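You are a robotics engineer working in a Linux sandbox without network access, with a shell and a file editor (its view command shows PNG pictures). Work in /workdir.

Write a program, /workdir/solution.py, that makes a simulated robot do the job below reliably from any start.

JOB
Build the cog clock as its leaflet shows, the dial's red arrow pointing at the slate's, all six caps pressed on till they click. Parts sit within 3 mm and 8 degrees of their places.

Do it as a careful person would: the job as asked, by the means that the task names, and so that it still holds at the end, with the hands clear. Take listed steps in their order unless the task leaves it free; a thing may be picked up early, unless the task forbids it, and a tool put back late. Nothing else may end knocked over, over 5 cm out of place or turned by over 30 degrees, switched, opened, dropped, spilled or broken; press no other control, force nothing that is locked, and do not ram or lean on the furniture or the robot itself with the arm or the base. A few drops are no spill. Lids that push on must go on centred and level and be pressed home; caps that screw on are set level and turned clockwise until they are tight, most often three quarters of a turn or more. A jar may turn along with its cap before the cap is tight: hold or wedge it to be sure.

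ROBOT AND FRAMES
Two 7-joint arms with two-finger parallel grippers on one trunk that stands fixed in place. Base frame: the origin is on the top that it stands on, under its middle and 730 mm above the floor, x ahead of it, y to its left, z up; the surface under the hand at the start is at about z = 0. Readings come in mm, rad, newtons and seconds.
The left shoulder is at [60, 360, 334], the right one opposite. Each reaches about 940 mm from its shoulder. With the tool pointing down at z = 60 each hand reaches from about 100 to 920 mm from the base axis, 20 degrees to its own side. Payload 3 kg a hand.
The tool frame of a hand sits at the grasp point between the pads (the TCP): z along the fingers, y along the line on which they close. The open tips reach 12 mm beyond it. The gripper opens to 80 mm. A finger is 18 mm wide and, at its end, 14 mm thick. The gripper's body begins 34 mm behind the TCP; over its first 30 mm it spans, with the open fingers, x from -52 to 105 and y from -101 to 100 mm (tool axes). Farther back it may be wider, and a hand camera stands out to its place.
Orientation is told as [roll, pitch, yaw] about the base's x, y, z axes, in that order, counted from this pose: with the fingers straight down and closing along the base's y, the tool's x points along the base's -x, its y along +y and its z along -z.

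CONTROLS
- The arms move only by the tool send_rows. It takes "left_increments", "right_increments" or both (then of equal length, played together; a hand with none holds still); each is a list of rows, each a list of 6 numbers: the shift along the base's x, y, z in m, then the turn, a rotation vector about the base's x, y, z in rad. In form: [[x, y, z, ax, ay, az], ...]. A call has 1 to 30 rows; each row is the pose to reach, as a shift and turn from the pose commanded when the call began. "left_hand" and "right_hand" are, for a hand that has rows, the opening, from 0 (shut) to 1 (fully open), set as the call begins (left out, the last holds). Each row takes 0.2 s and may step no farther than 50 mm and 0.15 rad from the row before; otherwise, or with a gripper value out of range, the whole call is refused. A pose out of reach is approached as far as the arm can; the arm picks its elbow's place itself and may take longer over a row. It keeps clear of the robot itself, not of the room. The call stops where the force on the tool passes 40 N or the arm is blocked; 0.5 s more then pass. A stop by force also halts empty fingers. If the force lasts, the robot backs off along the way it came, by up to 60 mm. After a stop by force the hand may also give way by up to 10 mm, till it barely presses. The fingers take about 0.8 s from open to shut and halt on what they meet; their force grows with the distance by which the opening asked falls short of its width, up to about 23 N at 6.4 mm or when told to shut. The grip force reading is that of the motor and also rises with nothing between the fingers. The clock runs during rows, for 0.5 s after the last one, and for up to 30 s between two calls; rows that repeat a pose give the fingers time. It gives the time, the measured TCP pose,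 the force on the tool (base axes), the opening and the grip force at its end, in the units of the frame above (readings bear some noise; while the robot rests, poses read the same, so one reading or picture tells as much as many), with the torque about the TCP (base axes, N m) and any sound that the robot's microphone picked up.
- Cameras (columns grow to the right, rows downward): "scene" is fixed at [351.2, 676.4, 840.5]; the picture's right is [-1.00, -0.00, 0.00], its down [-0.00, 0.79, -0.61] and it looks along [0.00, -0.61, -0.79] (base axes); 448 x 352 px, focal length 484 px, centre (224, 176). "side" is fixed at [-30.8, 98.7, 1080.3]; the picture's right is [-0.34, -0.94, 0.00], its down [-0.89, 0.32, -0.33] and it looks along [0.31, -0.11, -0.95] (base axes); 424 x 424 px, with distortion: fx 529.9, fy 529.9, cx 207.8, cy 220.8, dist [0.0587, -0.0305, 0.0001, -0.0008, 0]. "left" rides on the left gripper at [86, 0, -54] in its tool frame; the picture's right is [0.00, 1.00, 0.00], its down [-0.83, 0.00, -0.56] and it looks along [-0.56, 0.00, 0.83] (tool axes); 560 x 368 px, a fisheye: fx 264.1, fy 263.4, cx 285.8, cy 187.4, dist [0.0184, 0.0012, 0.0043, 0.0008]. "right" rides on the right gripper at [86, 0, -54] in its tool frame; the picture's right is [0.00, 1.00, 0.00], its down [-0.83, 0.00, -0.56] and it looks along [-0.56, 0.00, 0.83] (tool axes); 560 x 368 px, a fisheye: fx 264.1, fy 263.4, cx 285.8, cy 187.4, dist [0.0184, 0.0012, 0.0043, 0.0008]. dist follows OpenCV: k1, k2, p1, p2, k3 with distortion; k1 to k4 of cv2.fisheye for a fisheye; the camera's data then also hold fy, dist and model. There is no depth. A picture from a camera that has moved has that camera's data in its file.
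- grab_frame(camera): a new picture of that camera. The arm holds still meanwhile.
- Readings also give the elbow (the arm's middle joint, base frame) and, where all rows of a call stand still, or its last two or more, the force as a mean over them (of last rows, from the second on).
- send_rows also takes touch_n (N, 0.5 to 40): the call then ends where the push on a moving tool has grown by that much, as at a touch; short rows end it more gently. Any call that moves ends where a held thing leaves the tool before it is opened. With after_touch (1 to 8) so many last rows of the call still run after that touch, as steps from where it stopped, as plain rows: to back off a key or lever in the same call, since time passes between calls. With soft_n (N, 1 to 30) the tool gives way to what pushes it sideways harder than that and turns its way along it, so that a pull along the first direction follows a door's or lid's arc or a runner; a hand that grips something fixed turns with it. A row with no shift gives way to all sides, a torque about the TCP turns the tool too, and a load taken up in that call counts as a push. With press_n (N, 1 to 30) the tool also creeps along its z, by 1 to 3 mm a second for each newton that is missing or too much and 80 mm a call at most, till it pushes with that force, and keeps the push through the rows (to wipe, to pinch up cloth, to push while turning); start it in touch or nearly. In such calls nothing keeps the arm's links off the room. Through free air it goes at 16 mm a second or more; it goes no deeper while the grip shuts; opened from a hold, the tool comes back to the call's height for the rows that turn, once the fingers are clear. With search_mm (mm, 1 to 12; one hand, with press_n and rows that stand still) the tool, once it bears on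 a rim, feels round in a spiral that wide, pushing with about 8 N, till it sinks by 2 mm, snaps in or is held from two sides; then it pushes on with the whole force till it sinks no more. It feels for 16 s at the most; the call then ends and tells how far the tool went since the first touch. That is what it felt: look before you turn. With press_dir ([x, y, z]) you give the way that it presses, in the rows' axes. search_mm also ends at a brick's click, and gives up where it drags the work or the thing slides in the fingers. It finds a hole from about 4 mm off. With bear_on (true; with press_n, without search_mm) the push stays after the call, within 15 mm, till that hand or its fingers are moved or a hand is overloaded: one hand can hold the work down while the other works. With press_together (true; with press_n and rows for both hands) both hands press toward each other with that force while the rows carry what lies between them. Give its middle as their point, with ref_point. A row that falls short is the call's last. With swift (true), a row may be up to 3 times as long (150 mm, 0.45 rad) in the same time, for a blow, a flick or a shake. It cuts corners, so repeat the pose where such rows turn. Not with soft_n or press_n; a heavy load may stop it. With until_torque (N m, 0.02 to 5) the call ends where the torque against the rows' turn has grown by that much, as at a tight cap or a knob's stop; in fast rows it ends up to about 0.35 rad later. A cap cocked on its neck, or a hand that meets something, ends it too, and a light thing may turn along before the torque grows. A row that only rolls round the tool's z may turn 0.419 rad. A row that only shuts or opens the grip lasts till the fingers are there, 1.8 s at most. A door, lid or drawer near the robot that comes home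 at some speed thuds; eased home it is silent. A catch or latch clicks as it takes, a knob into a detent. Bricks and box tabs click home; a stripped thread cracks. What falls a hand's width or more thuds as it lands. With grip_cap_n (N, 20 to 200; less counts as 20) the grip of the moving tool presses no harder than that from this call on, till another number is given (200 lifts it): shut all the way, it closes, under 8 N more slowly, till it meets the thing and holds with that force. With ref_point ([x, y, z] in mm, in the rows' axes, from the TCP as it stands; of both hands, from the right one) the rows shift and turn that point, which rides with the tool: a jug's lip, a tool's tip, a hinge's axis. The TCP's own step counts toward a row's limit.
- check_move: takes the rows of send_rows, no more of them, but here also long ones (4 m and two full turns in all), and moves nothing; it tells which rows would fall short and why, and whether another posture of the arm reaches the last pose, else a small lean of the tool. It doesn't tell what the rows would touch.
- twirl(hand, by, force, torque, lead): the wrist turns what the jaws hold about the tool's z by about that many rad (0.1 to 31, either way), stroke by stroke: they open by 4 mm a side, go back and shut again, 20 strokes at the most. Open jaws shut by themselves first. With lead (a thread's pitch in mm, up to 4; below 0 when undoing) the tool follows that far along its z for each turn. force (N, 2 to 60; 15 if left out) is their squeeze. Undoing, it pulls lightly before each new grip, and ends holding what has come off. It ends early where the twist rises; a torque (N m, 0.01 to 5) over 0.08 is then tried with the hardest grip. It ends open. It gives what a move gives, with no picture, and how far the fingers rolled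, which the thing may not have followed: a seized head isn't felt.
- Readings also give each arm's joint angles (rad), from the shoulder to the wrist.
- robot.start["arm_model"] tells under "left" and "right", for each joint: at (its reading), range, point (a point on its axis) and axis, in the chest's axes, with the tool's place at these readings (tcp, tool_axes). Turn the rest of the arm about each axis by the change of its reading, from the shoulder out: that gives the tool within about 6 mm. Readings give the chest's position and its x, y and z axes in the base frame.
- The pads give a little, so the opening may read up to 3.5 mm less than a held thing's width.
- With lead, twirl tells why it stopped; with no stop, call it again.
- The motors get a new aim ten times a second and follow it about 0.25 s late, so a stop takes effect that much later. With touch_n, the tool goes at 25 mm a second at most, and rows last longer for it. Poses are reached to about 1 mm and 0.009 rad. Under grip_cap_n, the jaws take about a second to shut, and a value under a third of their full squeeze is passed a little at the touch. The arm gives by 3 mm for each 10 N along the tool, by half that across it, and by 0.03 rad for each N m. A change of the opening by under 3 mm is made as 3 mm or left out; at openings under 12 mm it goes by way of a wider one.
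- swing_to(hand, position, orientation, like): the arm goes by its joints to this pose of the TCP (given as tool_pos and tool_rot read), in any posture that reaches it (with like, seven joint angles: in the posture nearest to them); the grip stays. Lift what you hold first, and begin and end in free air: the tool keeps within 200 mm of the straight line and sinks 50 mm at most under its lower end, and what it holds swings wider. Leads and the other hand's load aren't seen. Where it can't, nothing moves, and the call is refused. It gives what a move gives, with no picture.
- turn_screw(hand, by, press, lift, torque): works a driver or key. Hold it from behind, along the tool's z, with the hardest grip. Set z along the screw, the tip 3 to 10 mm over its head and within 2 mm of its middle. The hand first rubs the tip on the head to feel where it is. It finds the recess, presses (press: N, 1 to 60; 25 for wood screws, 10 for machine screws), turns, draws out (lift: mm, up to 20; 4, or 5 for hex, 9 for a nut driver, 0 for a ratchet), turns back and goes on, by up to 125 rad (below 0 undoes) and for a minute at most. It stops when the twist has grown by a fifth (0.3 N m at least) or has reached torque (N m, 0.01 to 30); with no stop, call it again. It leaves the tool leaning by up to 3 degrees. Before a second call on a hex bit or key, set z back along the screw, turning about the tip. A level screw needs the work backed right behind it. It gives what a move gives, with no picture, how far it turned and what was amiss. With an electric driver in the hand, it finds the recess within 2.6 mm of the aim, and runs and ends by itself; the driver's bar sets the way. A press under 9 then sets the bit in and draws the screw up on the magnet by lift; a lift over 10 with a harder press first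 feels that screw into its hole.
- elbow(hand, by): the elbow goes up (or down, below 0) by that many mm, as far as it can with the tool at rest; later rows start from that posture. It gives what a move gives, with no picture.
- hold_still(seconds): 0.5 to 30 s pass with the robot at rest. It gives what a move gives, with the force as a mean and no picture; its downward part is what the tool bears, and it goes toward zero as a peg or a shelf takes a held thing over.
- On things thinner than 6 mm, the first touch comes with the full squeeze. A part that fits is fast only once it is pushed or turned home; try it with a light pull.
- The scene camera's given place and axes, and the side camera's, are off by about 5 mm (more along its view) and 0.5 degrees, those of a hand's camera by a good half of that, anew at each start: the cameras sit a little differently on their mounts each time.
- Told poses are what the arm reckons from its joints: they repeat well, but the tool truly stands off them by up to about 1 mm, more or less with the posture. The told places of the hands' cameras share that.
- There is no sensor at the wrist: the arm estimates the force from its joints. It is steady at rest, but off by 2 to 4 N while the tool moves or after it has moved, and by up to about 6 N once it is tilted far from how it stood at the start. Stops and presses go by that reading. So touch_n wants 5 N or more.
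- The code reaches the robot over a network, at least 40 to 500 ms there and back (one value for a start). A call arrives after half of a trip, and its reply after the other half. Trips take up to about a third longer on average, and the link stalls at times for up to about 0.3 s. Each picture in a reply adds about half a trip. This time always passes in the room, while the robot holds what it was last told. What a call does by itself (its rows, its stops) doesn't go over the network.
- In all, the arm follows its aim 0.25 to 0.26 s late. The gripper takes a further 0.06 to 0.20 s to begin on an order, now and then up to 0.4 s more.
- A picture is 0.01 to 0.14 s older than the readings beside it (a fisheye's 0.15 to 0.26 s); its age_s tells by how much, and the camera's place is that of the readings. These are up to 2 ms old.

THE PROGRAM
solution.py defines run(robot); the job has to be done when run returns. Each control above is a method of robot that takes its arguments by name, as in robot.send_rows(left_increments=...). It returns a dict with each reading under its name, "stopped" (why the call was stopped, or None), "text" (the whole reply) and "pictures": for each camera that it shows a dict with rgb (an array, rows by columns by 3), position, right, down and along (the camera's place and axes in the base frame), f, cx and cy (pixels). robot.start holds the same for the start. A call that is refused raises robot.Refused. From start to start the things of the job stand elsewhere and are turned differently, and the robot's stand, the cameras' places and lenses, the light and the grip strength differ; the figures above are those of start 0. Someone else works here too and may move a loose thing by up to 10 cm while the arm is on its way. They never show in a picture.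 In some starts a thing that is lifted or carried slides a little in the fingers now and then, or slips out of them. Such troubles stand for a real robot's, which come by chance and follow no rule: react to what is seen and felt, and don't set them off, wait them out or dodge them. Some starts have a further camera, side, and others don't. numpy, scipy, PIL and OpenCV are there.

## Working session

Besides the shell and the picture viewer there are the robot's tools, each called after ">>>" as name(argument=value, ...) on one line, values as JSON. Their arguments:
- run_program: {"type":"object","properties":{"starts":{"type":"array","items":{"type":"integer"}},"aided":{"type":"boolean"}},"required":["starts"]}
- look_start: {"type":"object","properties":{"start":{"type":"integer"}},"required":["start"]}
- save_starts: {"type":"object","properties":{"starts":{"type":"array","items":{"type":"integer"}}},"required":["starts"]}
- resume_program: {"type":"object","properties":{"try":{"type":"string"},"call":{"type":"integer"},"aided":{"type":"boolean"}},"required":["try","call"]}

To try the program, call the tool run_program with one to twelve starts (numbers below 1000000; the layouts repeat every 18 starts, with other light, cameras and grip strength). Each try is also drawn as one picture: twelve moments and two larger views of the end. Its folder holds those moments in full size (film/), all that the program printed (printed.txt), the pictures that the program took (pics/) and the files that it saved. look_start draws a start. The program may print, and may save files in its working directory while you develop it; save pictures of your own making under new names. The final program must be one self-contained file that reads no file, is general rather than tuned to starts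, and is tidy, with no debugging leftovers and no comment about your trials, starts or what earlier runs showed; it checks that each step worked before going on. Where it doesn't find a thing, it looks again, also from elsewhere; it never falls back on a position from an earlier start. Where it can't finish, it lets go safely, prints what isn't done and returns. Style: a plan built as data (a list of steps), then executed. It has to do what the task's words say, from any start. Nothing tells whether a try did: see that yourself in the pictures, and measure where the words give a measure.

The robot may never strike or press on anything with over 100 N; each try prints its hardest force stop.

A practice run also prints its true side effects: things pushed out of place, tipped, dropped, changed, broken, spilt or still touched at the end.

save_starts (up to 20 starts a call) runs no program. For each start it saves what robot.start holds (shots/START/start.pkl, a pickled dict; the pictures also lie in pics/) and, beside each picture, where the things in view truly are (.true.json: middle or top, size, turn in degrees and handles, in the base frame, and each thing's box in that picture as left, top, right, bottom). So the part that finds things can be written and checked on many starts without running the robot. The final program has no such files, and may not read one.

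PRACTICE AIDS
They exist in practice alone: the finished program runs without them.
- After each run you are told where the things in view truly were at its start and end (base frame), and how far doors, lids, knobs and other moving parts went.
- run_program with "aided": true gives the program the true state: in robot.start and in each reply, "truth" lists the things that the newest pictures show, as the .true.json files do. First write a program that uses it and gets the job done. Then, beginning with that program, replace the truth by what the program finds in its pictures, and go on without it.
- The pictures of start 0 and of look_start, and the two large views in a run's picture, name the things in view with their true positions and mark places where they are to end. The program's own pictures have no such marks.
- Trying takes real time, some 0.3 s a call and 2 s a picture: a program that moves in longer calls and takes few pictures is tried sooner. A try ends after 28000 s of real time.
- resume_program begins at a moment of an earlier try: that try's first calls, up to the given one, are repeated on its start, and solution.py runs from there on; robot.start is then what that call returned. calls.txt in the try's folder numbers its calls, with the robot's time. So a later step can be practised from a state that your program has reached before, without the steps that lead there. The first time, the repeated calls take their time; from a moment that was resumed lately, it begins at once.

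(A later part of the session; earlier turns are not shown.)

View /workdir/view/a.png

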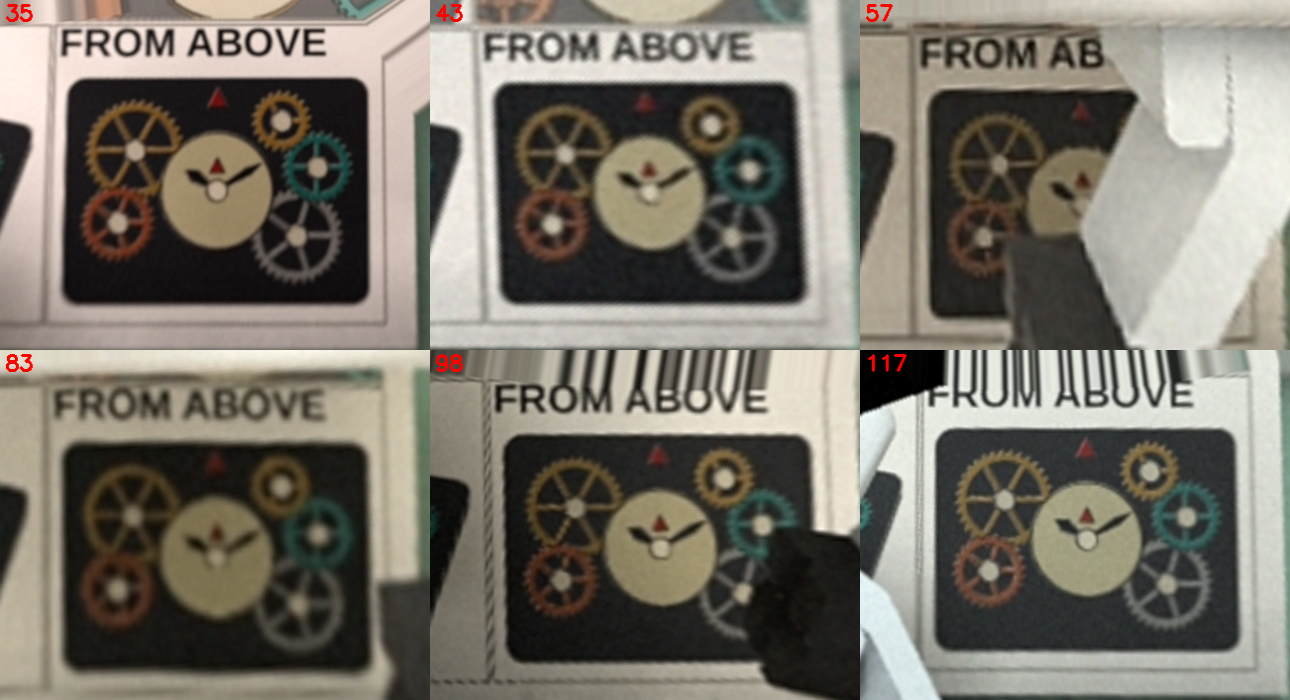

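>>> run_program(starts=[180,199,218,238,257,276,298,318,337,356,375,394])

```text
start 180: the program ran to its end; ended at 1413 s after 1051 calls; force stops 0; side effects: none; picture: runs/038_start180/film.png
truly, at the start (base frame, mm): slate plaque middle [361.0, 34.0, 52.0], turned -4.0 degrees; big brass wheel middle [384.0, 304.0, 18.0], turned 28.0 degrees; copper wheel middle [486.0, 318.0, 18.0], turned 174.0 degrees; short spacer middle [205.0, 263.0, 17.0], turned -36.0 degrees; big steel wheel middle [543.0, -335.0, 13.0], turned -148.0 degrees; teal wheel middle [423.0, -290.0, 18.0], turned 10.0 degrees; short spacer middle [212.0, 296.0, 17.0], turned 179.0 degrees; small brass wheel middle [505.0, 210.0, 18.0], turned -4.0 degrees; middle spacer middle [271.0, 327.0, 22.0], turned -117.0 degrees; tall spacer middle [155.0, 176.0, 15.0], turned -78.0 degrees; clock dial middle [335.0, -292.0, 18.0], turned -90.0 degrees; hour hand middle [284.0, -117.0, 17.0], turned -49.0 degrees; minute hand middle [185.0, -56.0, 5.0], turned 90.0 degrees; pearl cap middle [195.0, 126.0, 18.0], turned -55.0 degrees; pearl cap middle [197.0, -199.0, 18.0], turned -54.0 degrees; pearl cap middle [217.0, 198.0, 18.0], turned 56.0 degrees
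truly, at the end (base frame, mm): slate plaque middle [361.0, 35.0, 52.0], turned -4.0 degrees; big brass wheel middle [299.0, 70.0, 30.0], turned 116.0 degrees; copper wheel middle [283.0, 16.0, 40.0], turned 140.0 degrees; short spacer middle [439.0, 47.0, 29.0], turned -24.0 degrees; big steel wheel middle [420.0, -3.0, 30.0], turned -78.0 degrees; teal wheel middle [440.0, 47.0, 40.0], turned -5.0 degrees; short spacer middle [283.0, 16.0, 29.0], turned -84.0 degrees; small brass wheel middle [414.0, 84.0, 50.0], turned -4.0 degrees; middle spacer middle [414.0, 84.0, 34.0], turned -112.0 degrees; tall spacer middle [361.0, 35.0, 39.0], turned -87.0 degrees; clock dial middle [361.0, 35.0, 60.0], turned -3.0 degrees; hour hand middle [352.0, 42.0, 71.0], turned 53.0 degrees; minute hand middle [375.0, 42.0, 80.0], turned -65.0 degrees; pearl cap middle [414.0, 84.0, 62.0], turned -58.0 degrees; pearl cap middle [361.0, 35.0, 91.0], turned -59.0 degrees; pearl cap middle [420.0, -3.0, 42.0], turned 85.0 degrees
hour hand: the hour hand slipped out of the fingers
The clock is built.

start 199: the program ran to its end; ended at 1272 s after 940 calls; force stops 0; side effects: none; picture: runs/038_start199/film.png
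truly, at the start (base frame, mm): slate plaque middle [365.0, 0.0, 52.0], turned -90.0 degrees; big brass wheel middle [472.0, 306.0, 18.0], turned 164.0 degrees; copper wheel middle [460.0, 200.0, 18.0], turned -90.0 degrees; short spacer middle [135.0, 211.0, 5.0], turned -165.0 degrees; big steel wheel middle [489.0, -315.0, 18.0], turned -92.0 degrees; teal wheel middle [476.0, -168.0, 18.0], turned 128.0 degrees; short spacer middle [218.0, 118.0, 17.0], turned 50.0 degrees; small brass wheel middle [330.0, 203.0, 18.0], turned -180.0 degrees; middle spacer middle [227.0, 327.0, 22.0], turned -142.0 degrees; tall spacer middle [154.0, 118.0, 15.0], turned 146.0 degrees; clock dial middle [335.0, -292.0, 18.0], turned -90.0 degrees; hour hand middle [147.0, -42.0, 5.0], turned -101.0 degrees; minute hand middle [140.0, 61.0, 5.0], turned -33.0 degrees; pearl cap middle [237.0, 165.0, 18.0], turned -90.0 degrees; pearl cap middle [143.0, -162.0, 6.0], turned 113.0 degrees; pearl cap middle [65.0, 158.0, 6.0], turned 98.0 degrees
truly, at the end (base frame, mm): slate plaque middle [364.0, 2.0, 52.0], turned -90.0 degrees; big brass wheel middle [394.0, 66.0, 30.0], turned 150.0 degrees; copper wheel middle [340.0, 77.0, 40.0], turned -91.0 degrees; short spacer middle [381.0, -76.0, 29.0], turned -151.0 degrees; big steel wheel middle [330.0, -60.0, 30.0], turned 126.0 degrees; teal wheel middle [381.0, -76.0, 40.0], turned 90.0 degrees; short spacer middle [340.0, 77.0, 29.0], turned -55.0 degrees; small brass wheel middle [416.0, -48.0, 50.0], turned 151.0 degrees; middle spacer middle [416.0, -48.0, 34.0], turned -140.0 degrees; tall spacer middle [364.0, 2.0, 39.0], turned 149.0 degrees; clock dial middle [364.0, 2.0, 60.0], turned -88.0 degrees; hour hand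 middle [370.0, 11.0, 71.0], turned -32.0 degrees; minute hand middle [372.0, -12.0, 80.0], turned -150.0 degrees; pearl cap middle [330.0, -60.0, 42.0], turned -90.0 degrees; pearl cap middle [394.0, 66.0, 42.0], turned 113.0 degrees; pearl cap middle [381.0, -76.0, 52.0], turned 112.0 degrees
The clock is built.

start 218: the program ran to its end; ended at 1408 s after 1039 calls; force stops 0; side effects: none; picture: runs/038_start218/film.png
truly, at the start (base frame, mm): slate plaque middle [391.0, -102.0, 52.0], turned 8.0 degrees; big brass wheel middle [514.0, 198.0, 18.0], turned -81.0 degrees; copper wheel middle [342.0, 214.0, 18.0], turned 164.0 degrees; short spacer middle [191.0, 145.0, 17.0], turned 132.0 degrees; big steel wheel middle [533.0, -403.0, 15.0], turned 64.0 degrees; teal wheel middle [486.0, -297.0, 18.0], turned 24.0 degrees; short spacer middle [272.0, 113.0, 17.0], turned -87.0 degrees; small brass wheel middle [381.0, 44.0, 18.0], turned -141.0 degrees; middle spacer middle [179.0, 218.0, 12.0], turned 153.0 degrees; tall spacer middle [282.0, 197.0, 27.0], turned 52.0 degrees; clock dial middle [328.0, -430.0, 18.0], turned -70.0 degrees; hour hand middle [199.0, -207.0, 17.0], turned 150.0 degrees; minute hand middle [223.0, -440.0, 17.0], turned 73.0 degrees; pearl cap middle [119.0, 34.0, 6.0], turned -37.0 degrees; pearl cap middle [151.0, -135.0, 6.0], turned -144.0 degrees; pearl cap middle [79.0, 59.0, 6.0], turned 95.0 degrees
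truly, at the end (base frame, mm): slate plaque middle [392.0, -101.0, 52.0], turned 8.0 degrees; big brass wheel middle [324.0, -79.0, 30.0], turned -53.0 degrees; copper wheel middle [319.0, -135.0, 40.0], turned -136.0 degrees; short spacer middle [466.0, -73.0, 29.0], turned 168.0 degrees; big steel wheel middle [458.0, -126.0, 30.0], turned 79.0 degrees; teal wheel middle [467.0, -73.0, 40.0], turned 8.0 degrees; short spacer middle [319.0, -134.0, 29.0], turned -124.0 degrees; small brass wheel middle [435.0, -42.0, 50.0], turned -112.0 degrees; middle spacer middle [435.0, -42.0, 34.0], turned 180.0 degrees; tall spacer middle [392.0, -101.0, 39.0], turned 47.0 degrees; clock dial middle [392.0, -101.0, 60.0], turned 8.0 degrees; hour hand middle [382.0, -96.0, 71.0], turned 65.0 degrees; minute hand middle [405.0, -91.0, 80.0], turned -54.0 degrees; pearl cap middle [434.0, -43.0, 62.0], turned -29.0 degrees; pearl cap middle [319.0, -135.0, 52.0], turned -150.0 degrees; pearl cap middle [392.0, -101.0, 92.0], turned 104.0 degrees
short spacer: the short spacer does not show where it was
The clock is built.

start 238: the program ran to its end; ended at 1560 s after 1050 calls; force stops 0; side effects: none; picture: runs/038_start238/film.png
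truly, at the start (base frame, mm): slate plaque middle [424.0, -15.0, 52.0], turned -100.0 degrees; big brass wheel middle [493.0, 294.0, 18.0], turned 175.0 degrees; copper wheel middle [386.0, 161.0, 18.0], turned -175.0 degrees; short spacer middle [190.0, 311.0, 17.0], turned 49.0 degrees; big steel wheel middle [508.0, -352.0, 18.0], turned -54.0 degrees; teal wheel middle [443.0, -216.0, 18.0], turned -47.0 degrees; short spacer middle [279.0, 168.0, 17.0], turned -156.0 degrees; small brass wheel middle [387.0, 231.0, 18.0], turned -173.0 degrees; middle spacer middle [274.0, 406.0, 10.0], turned -87.0 degrees; tall spacer middle [162.0, 208.0, 15.0], turned 131.0 degrees; clock dial middle [323.0, -334.0, 18.0], turned -69.0 degrees; hour hand middle [220.0, -25.0, 17.0], turned -13.0 degrees; minute hand middle [139.0, -246.0, 5.0], turned 73.0 degrees; pearl cap middle [96.0, 170.0, 6.0], turned 20.0 degrees; pearl cap middle [207.0, -147.0, 18.0], turned 13.0 degrees; pearl cap middle [61.0, 244.0, 6.0], turned 16.0 degrees
truly, at the end (base frame, mm): slate plaque middle [424.0, -13.0, 52.0], turned -100.0 degrees; big brass wheel middle [465.0, 45.0, 30.0], turned -162.0 degrees; copper wheel middle [413.0, 66.0, 40.0], turned 115.0 degrees; short spacer middle [427.0, -92.0, 29.0], turned 21.0 degrees; big steel wheel middle [380.0, -68.0, 30.0], turned -100.0 degrees; teal wheel middle [427.0, -92.0, 40.0], turned -100.0 degrees; short spacer middle [413.0, 67.0, 29.0], turned -61.0 degrees; small brass wheel middle [466.0, -71.0, 50.0], turned -98.0 degrees; middle spacer middle [467.0, -71.0, 34.0], turned -98.0 degrees; tall spacer middle [424.0, -13.0, 39.0], turned 123.0 degrees; clock dial middle [423.0, -13.0, 60.0], turned -99.0 degrees;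 hour hand middle [431.0, -4.0, 71.0], turned -42.0 degrees; minute hand middle [429.0, -28.0, 80.0], turned -160.0 degrees; pearl cap middle [427.0, -92.0, 52.0], turned 26.0 degrees; pearl cap middle [380.0, -68.0, 42.0], turned -94.0 degrees; pearl cap middle [424.0, -13.0, 91.0], turned 18.0 degrees
The clock is built.

start 257: the program ran to its end; ended at 1136 s after 880 calls; force stops 0; side effects: none; picture: runs/038_start257/film.png
truly, at the start (base frame, mm): slate plaque middle [344.0, -32.0, 52.0], turned 19.0 degrees; big brass wheel middle [426.0, 274.0, 18.0], turned 164.0 degrees; copper wheel middle [454.0, 159.0, 18.0], turned -91.0 degrees; short spacer middle [260.0, 113.0, 17.0], turned 157.0 degrees; big steel wheel middle [510.0, -339.0, 17.0], turned 80.0 degrees; teal wheel middle [343.0, -238.0, 18.0], turned 146.0 degrees; short spacer middle [281.0, 306.0, 17.0], turned -166.0 degrees; small brass wheel middle [377.0, 181.0, 18.0], turned 141.0 degrees; middle spacer middle [241.0, 342.0, 10.0], turned -160.0 degrees; tall spacer middle [149.0, 239.0, 15.0], turned 11.0 degrees; clock dial middle [293.0, -366.0, 18.0], turned -169.0 degrees; hour hand middle [138.0, -25.0, 5.0], turned -89.0 degrees; minute hand middle [137.0, 34.0, 5.0], turned 117.0 degrees; pearl cap middle [249.0, 149.0, 18.0], turned 130.0 degrees; pearl cap middle [181.0, -181.0, 18.0], turned -90.0 degrees; pearl cap middle [216.0, 196.0, 18.0], turned 137.0 degrees
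truly, at the end (base frame, mm): slate plaque middle [345.0, -28.0, 52.0], turned 19.0 degrees; big brass wheel middle [275.0, -20.0, 30.0], turned -161.0 degrees; copper wheel middle [280.0, -75.0, 40.0], turned -126.0 degrees; short spacer middle [281.0, -75.0, 29.0], turned 101.0 degrees; big steel wheel middle [414.0, -40.0, 30.0], turned -125.0 degrees; teal wheel middle [413.0, 14.0, 40.0], turned -161.0 degrees; short spacer middle [413.0, 13.0, 29.0], turned -118.0 degrees; small brass wheel middle [376.0, 38.0, 50.0], turned 138.0 degrees; middle spacer middle [375.0, 38.0, 34.0], turned -164.0 degrees; tall spacer middle [345.0, -28.0, 39.0], turned 24.0 degrees; clock dial middle [345.0, -28.0, 60.0], turned 20.0 degrees; hour hand middle [335.0, -25.0, 71.0], turned 76.0 degrees; minute hand middle [356.0, -15.0, 79.0], turned -41.0 degrees; pearl cap middle [415.0, -40.0, 42.0], turned 134.0 degrees; pearl cap middle [281.0, -75.0, 52.0], turned -98.0 degrees; pearl cap middle [275.0, -20.0, 42.0], turned 112.0 degrees
The clock is built.

start 276: the program ran to its end; ended at 1701 s after 1119 calls; force stops 0; side effects: none; picture: runs/038_start276/film.png
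truly, at the start (base frame, mm): slate plaque middle [412.0, -117.0, 52.0], turned 1.0 degrees; big brass wheel middle [532.0, 219.0, 15.0], turned 61.0 degrees; copper wheel middle [370.0, 199.0, 18.0], turned 90.0 degrees; short spacer middle [208.0, 203.0, 17.0], turned 22.0 degrees; big steel wheel middle [522.0, -458.0, 18.0], turned -172.0 degrees; teal wheel middle [435.0, -327.0, 18.0], turned 56.0 degrees; short spacer middle [245.0, 206.0, 17.0], turned -75.0 degrees; small brass wheel middle [378.0, 127.0, 18.0], turned -129.0 degrees; middle spacer middle [159.0, 203.0, 10.0], turned -124.0 degrees; tall spacer middle [297.0, 216.0, 27.0], turned -49.0 degrees; clock dial middle [332.0, -411.0, 18.0], turned 82.0 degrees; hour hand middle [189.0, -242.0, 17.0], turned 147.0 degrees; minute hand middle [213.0, -149.0, 17.0], turned 66.0 degrees; pearl cap middle [147.0, 121.0, 6.0], turned 64.0 degrees; pearl cap middle [58.0, -203.0, 6.0], turned -124.0 degrees; pearl cap middle [181.0, 85.0, 6.0], turned -101.0 degrees
truly, at the end (base frame, mm): slate plaque middle [414.0, -115.0, 52.0], turned 1.0 degrees; big brass wheel middle [349.0, -86.0, 30.0], turned 61.0 degrees; copper wheel middle [338.0, -140.0, 40.0], turned 73.0 degrees; short spacer middle [338.0, -141.0, 29.0], turned 120.0 degrees; big steel wheel middle [476.0, -149.0, 30.0], turned -147.0 degrees; teal wheel middle [491.0, -97.0, 40.0], turned -90.0 degrees; short spacer middle [491.0, -97.0, 29.0], turned -149.0 degrees; small brass wheel middle [463.0, -63.0, 50.0], turned 2.0 degrees; middle spacer middle [463.0, -63.0, 34.0], turned -54.0 degrees; tall spacer middle [414.0, -115.0, 39.0], turned -56.0 degrees; clock dial middle [414.0, -116.0, 60.0], turned 0.0 degrees; hour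 hand middle [405.0, -109.0, 71.0], turned 59.0 degrees; minute hand middle [428.0, -107.0, 80.0], turned -59.0 degrees; pearl cap middle [476.0, -148.0, 42.0], turned -24.0 degrees; pearl cap middle [338.0, -140.0, 52.0], turned -98.0 degrees; pearl cap middle [414.0, -115.0, 91.0], turned -98.0 degrees
The clock is built.

start 298: the program ran to its end; ended at 1429 s after 1047 calls; force stops 1, the hardest at 40 N; side effects: none; picture: runs/038_start298/film.png
truly, at the start (base frame, mm): slate plaque middle [397.0, -93.0, 52.0], turned 12.0 degrees; big brass wheel middle [344.0, 86.0, 18.0], turned 6.0 degrees; copper wheel middle [497.0, 187.0, 18.0], turned 2.0 degrees; short spacer middle [182.0, 313.0, 8.0], turned 94.0 degrees; big steel wheel middle [523.0, -344.0, 17.0], turned -45.0 degrees; teal wheel middle [422.0, -323.0, 18.0], turned 119.0 degrees; short spacer middle [257.0, 288.0, 17.0], turned 127.0 degrees; small brass wheel middle [353.0, 267.0, 18.0], turned 19.0 degrees; middle spacer middle [290.0, 403.0, 10.0], turned -54.0 degrees; tall spacer middle [299.0, 301.0, 27.0], turned 78.0 degrees; clock dial middle [307.0, -277.0, 18.0], turned 92.0 degrees; hour hand middle [237.0, 97.0, 17.0], turned -40.0 degrees; minute hand middle [136.0, -55.0, 5.0], turned 127.0 degrees; pearl cap middle [125.0, 136.0, 6.0], turned -97.0 degrees; pearl cap middle [205.0, -188.0, 18.0], turned 77.0 degrees; pearl cap middle [260.0, 231.0, 18.0], turned 53.0 degrees
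truly, at the end (base frame, mm): slate plaque middle [398.0, -96.0, 52.0], turned 12.0 degrees; big brass wheel middle [329.0, -80.0, 30.0], turned -48.0 degrees; copper wheel middle [328.0, -136.0, 40.0], turned 12.0 degrees; short spacer middle [470.0, -63.0, 29.0], turned 125.0 degrees; big steel wheel middle [465.0, -117.0, 30.0], turned 81.0 degrees; teal wheel middle [470.0, -63.0, 40.0], turned 102.0 degrees; short spacer middle [328.0, -135.0, 29.0], turned 68.0 degrees; small brass wheel middle [436.0, -35.0, 50.0], turned 11.0 degrees; middle spacer middle [436.0, -35.0, 34.0], turned -57.0 degrees; tall spacer middle [398.0, -96.0, 39.0], turned 81.0 degrees; clock dial middle [398.0, -96.0, 60.0], turned 12.0 degrees; hour hand middle [387.0, -92.0, 71.0], turned 69.0 degrees; minute hand middle [410.0, -85.0, 80.0], turned -48.0 degrees; pearl cap middle [470.0, -63.0, 52.0], turned -91.0 degrees; pearl cap middle [465.0, -116.0, 42.0], turned 44.0 degrees; pearl cap middle [436.0, -35.0, 62.0], turned 53.0 degrees
The clock is built.

start 318: the program ran to its end; ended at 1390 s after 1011 calls; force stops 0; side effects: none; picture: runs/038_start318/film.png
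truly, at the start (base frame, mm): slate plaque middle [365.0, -100.0, 52.0], turned -90.0 degrees; big brass wheel middle [530.0, 214.0, 16.0], turned -177.0 degrees; copper wheel middle [397.0, 77.0, 18.0], turned -25.0 degrees; short spacer middle [310.0, 48.0, 17.0], turned 55.0 degrees; big steel wheel middle [551.0, -424.0, 12.0], turned -35.0 degrees; teal wheel middle [483.0, -282.0, 18.0], turned -28.0 degrees; short spacer middle [255.0, 260.0, 17.0], turned -174.0 degrees; small brass wheel middle [374.0, 153.0, 18.0], turned 94.0 degrees; middle spacer middle [263.0, 196.0, 22.0], turned -103.0 degrees; tall spacer middle [303.0, 153.0, 27.0], turned -158.0 degrees; clock dial middle [322.0, -368.0, 18.0], turned -162.0 degrees; hour hand middle [213.0, -65.0, 17.0], turned 23.0 degrees; minute hand middle [242.0, -121.0, 17.0], turned -40.0 degrees; pearl cap middle [106.0, 35.0, 6.0], turned 135.0 degrees; pearl cap middle [202.0, -191.0, 18.0], turned -88.0 degrees; pearl cap middle [251.0, 107.0, 18.0], turned 84.0 degrees
truly, at the end (base frame, mm): slate plaque middle [365.0, -102.0, 52.0], turned -90.0 degrees; big brass wheel middle [395.0, -38.0, 30.0], turned 150.0 degrees; copper wheel middle [341.0, -26.0, 40.0], turned -17.0 degrees; short spacer middle [341.0, -26.0, 29.0], turned 85.0 degrees; big steel wheel middle [331.0, -164.0, 30.0], turned -23.0 degrees; teal wheel middle [382.0, -180.0, 40.0], turned -91.0 degrees; short spacer middle [382.0, -180.0, 29.0], turned 158.0 degrees; small brass wheel middle [417.0, -152.0, 50.0], turned 150.0 degrees; middle spacer middle [417.0, -152.0, 34.0], turned -103.0 degrees; tall spacer middle [365.0, -102.0, 39.0], turned -155.0 degrees; clock dial middle [365.0, -102.0, 60.0], turned -90.0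 degrees; hour hand middle [371.0, -93.0, 71.0], turned -33.0 degrees; minute hand middle [374.0, -116.0, 80.0], turned -149.0 degrees; pearl cap middle [341.0, -26.0, 52.0], turned 165.0 degrees; pearl cap middle [395.0, -38.0, 42.0], turned -89.0 degrees; pearl cap middle [331.0, -164.0, 42.0], turned 21.0 degrees
Stopping: no cap is to be found.
Not done: the cap on the centre pin.

start 337: the program ran to its end; ended at 1673 s after 1101 calls; force stops 0; side effects: none; picture: runs/038_start337/film.png
truly, at the start (base frame, mm): slate plaque middle [371.0, -111.0, 52.0], turned -159.0 degrees; big brass wheel middle [510.0, 204.0, 18.0], turned 94.0 degrees; copper wheel middle [365.0, 195.0, 18.0], turned -172.0 degrees; short spacer middle [200.0, 214.0, 17.0], turned 169.0 degrees; big steel wheel middle [442.0, -364.0, 18.0], turned 86.0 degrees; teal wheel middle [409.0, -279.0, 18.0], turned 177.0 degrees; short spacer middle [99.0, 61.0, 5.0], turned 6.0 degrees; small brass wheel middle [423.0, 59.0, 18.0], turned -57.0 degrees; middle spacer middle [163.0, 96.0, 10.0], turned -59.0 degrees; tall spacer middle [257.0, 304.0, 8.0], turned -4.0 degrees; clock dial middle [335.0, -392.0, 18.0], turned -90.0 degrees; hour hand middle [146.0, -427.0, 5.0], turned 83.0 degrees; minute hand middle [263.0, -500.0, 5.0], turned 146.0 degrees; pearl cap middle [181.0, 34.0, 6.0], turned 72.0 degrees; pearl cap middle [156.0, -177.0, 6.0], turned -134.0 degrees; pearl cap middle [239.0, 175.0, 18.0], turned 159.0 degrees
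truly, at the end (base frame, mm): slate plaque middle [372.0, -114.0, 52.0], turned -159.0 degrees; big brass wheel middle [442.0, -119.0, 30.0], turned 141.0 degrees; copper wheel middle [433.0, -64.0, 40.0], turned -158.0 degrees; short spacer middle [305.0, -158.0, 29.0], turned -89.0 degrees; big steel wheel middle [301.0, -105.0, 30.0], turned 129.0 degrees; teal wheel middle [305.0, -158.0, 40.0], turned -160.0 degrees; short spacer middle [434.0, -65.0, 29.0], turned 60.0 degrees; small brass wheel middle [344.0, -181.0, 50.0], turned -39.0 degrees; middle spacer middle [344.0, -181.0, 34.0], turned -85.0 degrees; tall spacer middle [372.0, -114.0, 39.0], turned 28.0 degrees; clock dial middle [371.0, -114.0, 60.0], turned -158.0 degrees; hour hand middle [382.0, -117.0, 71.0], turned -102.0 degrees; minute hand middle [361.0, -127.0, 80.0], turned 141.0 degrees; pearl cap middle [372.0, -114.0, 91.0], turned 72.0 degrees; pearl cap middle [442.0, -119.0, 42.0], turned 65.0 degrees; pearl cap middle [434.0, -64.0, 52.0], turned 163.0 degrees
The clock is built.

start 356: the program ran to its end; ended at 1619 s after 1088 calls; force stops 0; side effects: none; picture: runs/038_start356/film.png
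truly, at the start (base frame, mm): slate plaque middle [365.0, -50.0, 52.0], turned -90.0 degrees; big brass wheel middle [329.0, 142.0, 18.0], turned 49.0 degrees; copper wheel middle [475.0, 158.0, 18.0], turned 64.0 degrees; short spacer middle [251.0, 189.0, 17.0], turned -179.0 degrees; big steel wheel middle [489.0, -385.0, 18.0], turned 74.0 degrees; teal wheel middle [433.0, -224.0, 18.0], turned 37.0 degrees; short spacer middle [177.0, 210.0, 8.0], turned -88.0 degrees; small brass wheel middle [499.0, -15.0, 18.0], turned 72.0 degrees; middle spacer middle [282.0, 330.0, 10.0], turned -108.0 degrees; tall spacer middle [164.0, 300.0, 8.0], turned 88.0 degrees; clock dial middle [335.0, -342.0, 18.0], turned -90.0 degrees; hour hand middle [187.0, -69.0, 16.0], turned -89.0 degrees; minute hand middle [326.0, -467.0, 5.0], turned 172.0 degrees; pearl cap middle [226.0, 61.0, 18.0], turned 10.0 degrees; pearl cap middle [204.0, -168.0, 18.0], turned 23.0 degrees; pearl cap middle [227.0, 132.0, 18.0], turned -58.0 degrees
truly, at the end (base frame, mm): slate plaque middle [368.0, -49.0, 52.0], turned -90.0 degrees; big brass wheel middle [398.0, 15.0, 30.0], turned 90.0 degrees; copper wheel middle [344.0, 27.0, 40.0], turned -18.0 degrees; short spacer middle [344.0, 27.0, 29.0], turned 46.0 degrees; big steel wheel middle [334.0, -111.0, 30.0], turned -18.0 degrees; teal wheel middle [385.0, -127.0, 40.0], turned 1.0 degrees; short spacer middle [385.0, -127.0, 29.0], turned -102.0 degrees; small brass wheel middle [420.0, -99.0, 50.0], turned 30.0 degrees; middle spacer middle [420.0, -99.0, 34.0], turned -111.0 degrees; tall spacer middle [368.0, -49.0, 39.0], turned 17.0 degrees; clock dial middle [368.0, -49.0, 60.0], turned -89.0 degrees; hour hand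 middle [374.0, -40.0, 71.0], turned -32.0 degrees; minute hand middle [377.0, -64.0, 80.0], turned -149.0 degrees; pearl cap middle [398.0, 15.0, 42.0], turned -20.0 degrees; pearl cap middle [334.0, -111.0, 42.0], turned 38.0 degrees; pearl cap middle [344.0, 27.0, 52.0], turned -61.0 degrees
The clock is built.

start 375: the program ran to its end; ended at 1379 s after 967 calls; force stops 0; side effects: none; picture: runs/038_start375/film.png
truly, at the start (base frame, mm): slate plaque middle [375.0, 34.0, 52.0], turned -172.0 degrees; big brass wheel middle [450.0, 310.0, 18.0], turned -90.0 degrees; copper wheel middle [485.0, 209.0, 18.0], turned -29.0 degrees; short spacer middle [206.0, 217.0, 17.0], turned 42.0 degrees; big steel wheel middle [476.0, -333.0, 18.0], turned -107.0 degrees; teal wheel middle [442.0, -197.0, 18.0], turned 170.0 degrees; short spacer middle [282.0, 384.0, 8.0], turned -179.0 degrees; small brass wheel middle [363.0, 234.0, 18.0], turned 143.0 degrees; middle spacer middle [244.0, 303.0, 22.0], turned -13.0 degrees; tall spacer middle [287.0, 229.0, 27.0], turned 86.0 degrees; clock dial middle [335.0, -292.0, 18.0], turned -90.0 degrees; hour hand middle [195.0, -309.0, 17.0], turned 113.0 degrees; minute hand middle [98.0, -118.0, 5.0], turned 149.0 degrees; pearl cap middle [200.0, 152.0, 18.0], turned 175.0 degrees; pearl cap middle [197.0, -175.0, 18.0], turned -68.0 degrees; pearl cap middle [254.0, 245.0, 18.0], turned 73.0 degrees
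truly, at the end (base frame, mm): slate plaque middle [375.0, 32.0, 52.0], turned -172.0 degrees; big brass wheel middle [442.0, 11.0, 30.0], turned -53.0 degrees; copper wheel middle [447.0, 66.0, 40.0], turned -28.0 degrees; short spacer middle [447.0, 66.0, 29.0], turned 153.0 degrees; big steel wheel middle [309.0, 58.0, 30.0], turned -173.0 degrees; teal wheel middle [300.0, 5.0, 40.0], turned -174.0 degrees; short spacer middle [300.0, 5.0, 29.0], turned 32.0 degrees; small brass wheel middle [332.0, -26.0, 50.0], turned -173.0 degrees; middle spacer middle [332.0, -26.0, 34.0], turned -66.0 degrees; tall spacer middle [375.0, 32.0, 39.0], turned 87.0 degrees; clock dial middle [374.0, 32.0, 60.0], turned -171.0 degrees; hour hand middle [384.0, 27.0, 71.0], turned -115.0 degrees; minute hand middle [361.0, 21.0, 80.0], turned 129.0 degrees; pearl cap middle [300.0, 5.0, 52.0], turned 153.0 degrees; pearl cap middle [375.0, 32.0, 91.0], turned -74.0 degrees; pearl cap middle [442.0, 11.0, 44.0], turned 81.0 degrees
hour hand: the hour hand can't be brought to its pin as it is held
hour hand: the hour hand slipped out of the fingers
The clock is built.

start 394: the program ran to its end; ended at 1313 s after 983 calls; force stops 0; side effects: none; picture: runs/038_start394/film.png
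truly, at the start (base frame, mm): slate plaque middle [365.0, 0.0, 52.0], turned -90.0 degrees; big brass wheel middle [525.0, 315.0, 17.0], turned 86.0 degrees; copper wheel middle [397.0, 298.0, 18.0], turned -34.0 degrees; short spacer middle [306.0, 165.0, 17.0], turned -23.0 degrees; big steel wheel middle [475.0, -289.0, 18.0], turned -5.0 degrees; teal wheel middle [437.0, -179.0, 18.0], turned 147.0 degrees; short spacer middle [152.0, 198.0, 5.0], turned -173.0 degrees; small brass wheel middle [333.0, 223.0, 18.0], turned -90.0 degrees; middle spacer middle [141.0, 233.0, 10.0], turned 43.0 degrees; tall spacer middle [176.0, 337.0, 15.0], turned 57.0 degrees; clock dial middle [328.0, -332.0, 18.0], turned 129.0 degrees; hour hand middle [118.0, -21.0, 5.0], turned 128.0 degrees; minute hand middle [99.0, -118.0, 5.0], turned 168.0 degrees; pearl cap middle [203.0, 186.0, 18.0], turned -170.0 degrees; pearl cap middle [173.0, -138.0, 6.0], turned 169.0 degrees; pearl cap middle [237.0, 220.0, 18.0], turned -90.0 degrees
truly, at the end (base frame, mm): slate plaque middle [367.0, -1.0, 52.0], turned -90.0 degrees; big brass wheel middle [397.0, 63.0, 30.0], turned 30.0 degrees; copper wheel middle [343.0, 75.0, 40.0], turned -90.0 degrees; short spacer middle [343.0, 75.0, 29.0], turned -24.0 degrees; big steel wheel middle [333.0, -63.0, 30.0], turned -90.0 degrees; teal wheel middle [384.0, -79.0, 40.0], turned 91.0 degrees; short spacer middle [384.0, -79.0, 29.0], turned -174.0 degrees; small brass wheel middle [419.0, -51.0, 50.0], turned -90.0 degrees; middle spacer middle [419.0, -51.0, 34.0], turned 41.0 degrees; tall spacer middle [367.0, -2.0, 39.0], turned 68.0 degrees; clock dial middle [367.0, -1.0, 60.0], turned -90.0 degrees; hour hand middle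 [373.0, 8.0, 71.0], turned -33.0 degrees; minute hand middle [376.0, -16.0, 79.0], turned -150.0 degrees; pearl cap middle [384.0, -79.0, 52.0], turned -170.0 degrees; pearl cap middle [333.0, -63.0, 42.0], turned -148.0 degrees; pearl cap middle [343.0, 75.0, 52.0], turned -90.0 degrees
The clock is built.
```

```bash
cd /workdir; ls; ls runs | tail -20; grep -c "heard: snap" runs/038_start*/log.txt; wc -l dev/src/*.py
```

```text
dev
log.txt
pics
runs
shots
solution.py
start0
view
036_start17
036_start7
037_start117
037_start35
037_start43
037_start57
037_start83
037_start98
038_start180
038_start199
038_start218
038_start238
038_start257
038_start276
038_start298
038_start318
038_start337
038_start356
038_start375
038_start394
runs/038_start180/log.txt:6
runs/038_start199/log.txt:6
runs/038_start218/log.txt:6
runs/038_start238/log.txt:6
runs/038_start257/log.txt:6
runs/038_start276/log.txt:6
runs/038_start298/log.txt:6
runs/038_start318/log.txt:5
runs/038_start337/log.txt:6
runs/038_start356/log.txt:6
runs/038_start375/log.txt:6
runs/038_start394/log.txt:6
   125 dev/src/10_geometry.py
    78 dev/src/20_shapes.py
   143 dev/src/25_catalogue.py
   294 dev/src/30_vision.py
   200 dev/src/40_linkage.py
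   265 dev/src/50_scene.py
    73 dev/src/55_recognition.py
   207 dev/src/60_room.py
   131 dev/src/65_grasps.py
   137 dev/src/70_robot.py
   178 dev/src/75_handler.py
   244 dev/src/80_builder.py
    38 dev/src/90_plan.py
  2113 total
```

```bash
cd /workdir; cat runs/038_start318/printed.txt | tail -30; ls runs/038_start318; tail -60 runs/038_start318/log.txt | cut -c1-260
```

```text
Stopping: no cap is to be found.
Not done: the cap on the centre pin.
calls.txt
film
film.png
log.txt
moves.pkl
pics
printed.txt
rec.pkl
solution.py
  confirm 606 p80 sh0.76 d[-0.1, 0.1, 1.1] dyaw 0.0 tilt 0
  # 611 send_rows {'touch_n': 20} [383.0, -181.2, 71.7] F [-1.3, 0.6, 4.5] w 0.0 touch 
  # 612 send_rows {'touch_n': 28} [383.3, -181.8, 70.2] F [-5.9, 9.5, 28.9] w 0.0  ['heard: snap']
STEP 614 cap upper right t 825 cpu 63
 examine 633 p82 [175.7, -260.3, 5.0] 10 -> ('cap', [175.9, -260.1, 8.2], 'tilt 87') 2s
 take 633 cap 0 None  0s
 take 645 cap 440 ('right', 15.2, 'hub', [-6.2, -0.0, 9.9], 'tilt', 45, 'yaw', 1, 'j', [0.2, 0.0, 3.0]) p83 sh0.87 d[0.1, 0.2] 4s
 aside 652 [431.5, -393.5, 20.0] tilt 90
 examine 663 p85 [431.5, -393.5, 20.0] 30 -> ('cap', [431.8, -395.2, 20.0], 'tilt 90') 2s
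 take 663 cap 0 None  0s
 take 675 cap 24 ('right', 15.0, 'hub', [-0.3, -0.0, 11.2], 'tilt', 12, 'yaw', 1, 'j', [0.2, -0.0, 2.9]) p86 sh0.49 d[-1.0, 0.7] 1s
 aside 680 [451.7, -373.0, 20.9] tilt 26
 examine 691 p88 [451.7, -373.0, 20.9] 12 -> ('cap', [452.2, -376.0, 18.0], 'tilt 0') 2s
 take 703 cap 96 ('right', 15.0, 'hub', [0.4, 0.0, 10.5], 'tilt', 12, 'yaw', 165, 'j', [0.3, 0.0, 2.6]) p89 sh0.44 d[-0.9, -0.3] 1s
  load 708 p90 firm sh0.73 net40 d[0.3, -0.1, -0.0] r[-0.0, 0.0] tilt 0 | -6
  slate sh0.75 d[-0.9, 0.1, 0.6] yaw -89.6 tilt 0.3
  entry 710 True nudge,brink (0, 0) [0.1, -0.1] at [0.6, -0.4] depth 4.2 right
  # 711 send_rows {'touch_n': 8} [417.7, -151.6, 73.9] F [-0.5, 1.2, 0.2] w 15.0 touch 
  seated 713 1.4 
  slate sh0.73 d[0.2, 0.1, 0.6] yaw -89.6 tilt 0.3
  confirm 714 p91 sh0.71 d[0.0, -0.1, 1.1] dyaw 0.0 tilt 0
  # 719 send_rows {'touch_n': 20} [417.4, -151.6, 80.4] F [-0.3, -0.3, 2.7] w 0.0 touch ['heard: snap']
STEP 721 dial centre t 971 cpu 77
 examine 732 p93 [321.4, -369.5, 17.0] 10 -> ('dial', [322.2, -369.3, 19.2], 'tilt 0') 3s
 take 749 dial 72 ('left', 15.2, 'hub', [-0.1, 0.0, 10.7], 'tilt', 0, 'yaw', -60, 'j', [1.1, 0.0, 1.0]) p94 sh0.64 d[0.4, 0.3] 2s
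  load 754 p95 firm sh0.78 net357 d[0.7, -0.1, 0.3] r[0.0, 0.4] tilt 0 | -61
  slate sh0.89 d[0.5, 0.0, -0.2] yaw -90.1 tilt 0.1
  entry 758 True nudge,brink (0, 0) [0.4, 0.2] at [0.1, 0.5] depth 4.1 left
  seated 762 1.0 
  slate sh0.87 d[0.0, -0.3, -0.4] yaw -90.1 tilt 0.2
  confirm 763 p96 sh0.74 d[-0.2, -0.2, -0.4] dyaw -0.6 tilt 0
STEP 763 hour hand centre t 1028 cpu 83
 take 775 hour hand 84 ('left', 14.0, 'hub', [-0.3, -0.0, 10.5], 'tilt', 12, 'yaw', -22, 'j', [0.4, 0.0, 2.4]) p97 sh0.70 d[-0.5, 0.5] 1s
  load 780 p98 firm sh0.35 net-3 d[-0.3, -0.0, 0.0] r[0.0, 0.6] tilt 0 | -17
  slate sh0.91 d[-0.3, -0.0, -0.3] yaw -90.2 tilt 0.2
  entry 782 True nudge,brink (0, 0) [-0.2, 0.1] at [-0.0, 0.3] depth 4.3 left
  seated 786 -0.3 
  slate sh0.91 d[-0.2, 0.1, -0.3] yaw -90.2 tilt 0.2
  confirm 787 p99 sh0.56 d[-0.1, -0.0, -0.7] dyaw -1.0 tilt 0
STEP 787 minute hand centre t 1060 cpu 85
 take 799 minute hand 80 ('left', 14.0, 'hub', [-0.3, 0.0, 9.6], 'tilt', 0, 'yaw', -114, 'j', [0.5, 0.0, 2.3]) p100 sh0.65 d[0.7, 0.1] 1s
  load 804 p101 firm sh0.38 net17 d[-0.1, 0.0, 0.1] r[0.0, -0.1] tilt 0 | -12
  slate sh0.90 d[0.0, 0.1, -0.7] yaw -90.2 tilt 0.2
  entry 809 True nudge,brink (0, 0) [-0.2, -0.0] at [-0.0, -0.6] depth 6.9 left
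  seated 813 -2.1 
  slate sh0.92 d[0.2, -0.4, -0.5] yaw -90.2 tilt 0.3
  confirm 814 p102 sh0.58 d[-0.0, 0.1, -0.1] dyaw 0.8 tilt 0
STEP 814 cap centre t 1099 cpu 86
 stock 857 1 slate [365.0, -102.7, 24.0] -89.7
 examine 877 p113 [554.9, 118.7, 5.0] 10 -> None 2s
 stock 920 1 slate [364.9, -102.6, 24.0] -89.8
 examine 933 p124 [453.4, -163.0, 17.0] 10 -> None 2s
 examine 947 p126 [407.2, -180.5, 43.0] 42 -> None 24s
 examine 957 p128 [406.9, -102.5, 63.0] 42 -> None 14s
 examine 971 p130 [323.2, -180.8, 33.0] 42 -> None 21s
 examine 977 p132 [322.9, -102.8, 63.0] 42 -> None 10s
 examine 991 p134 [406.6, -24.5, 33.0] 42 -> None 23s
 examine 1005 p136 [322.6, -24.8, 43.0] 42 -> None 14s
FAILED no cap is to be found
END 1011 p136 t 1390 cpu 207
```

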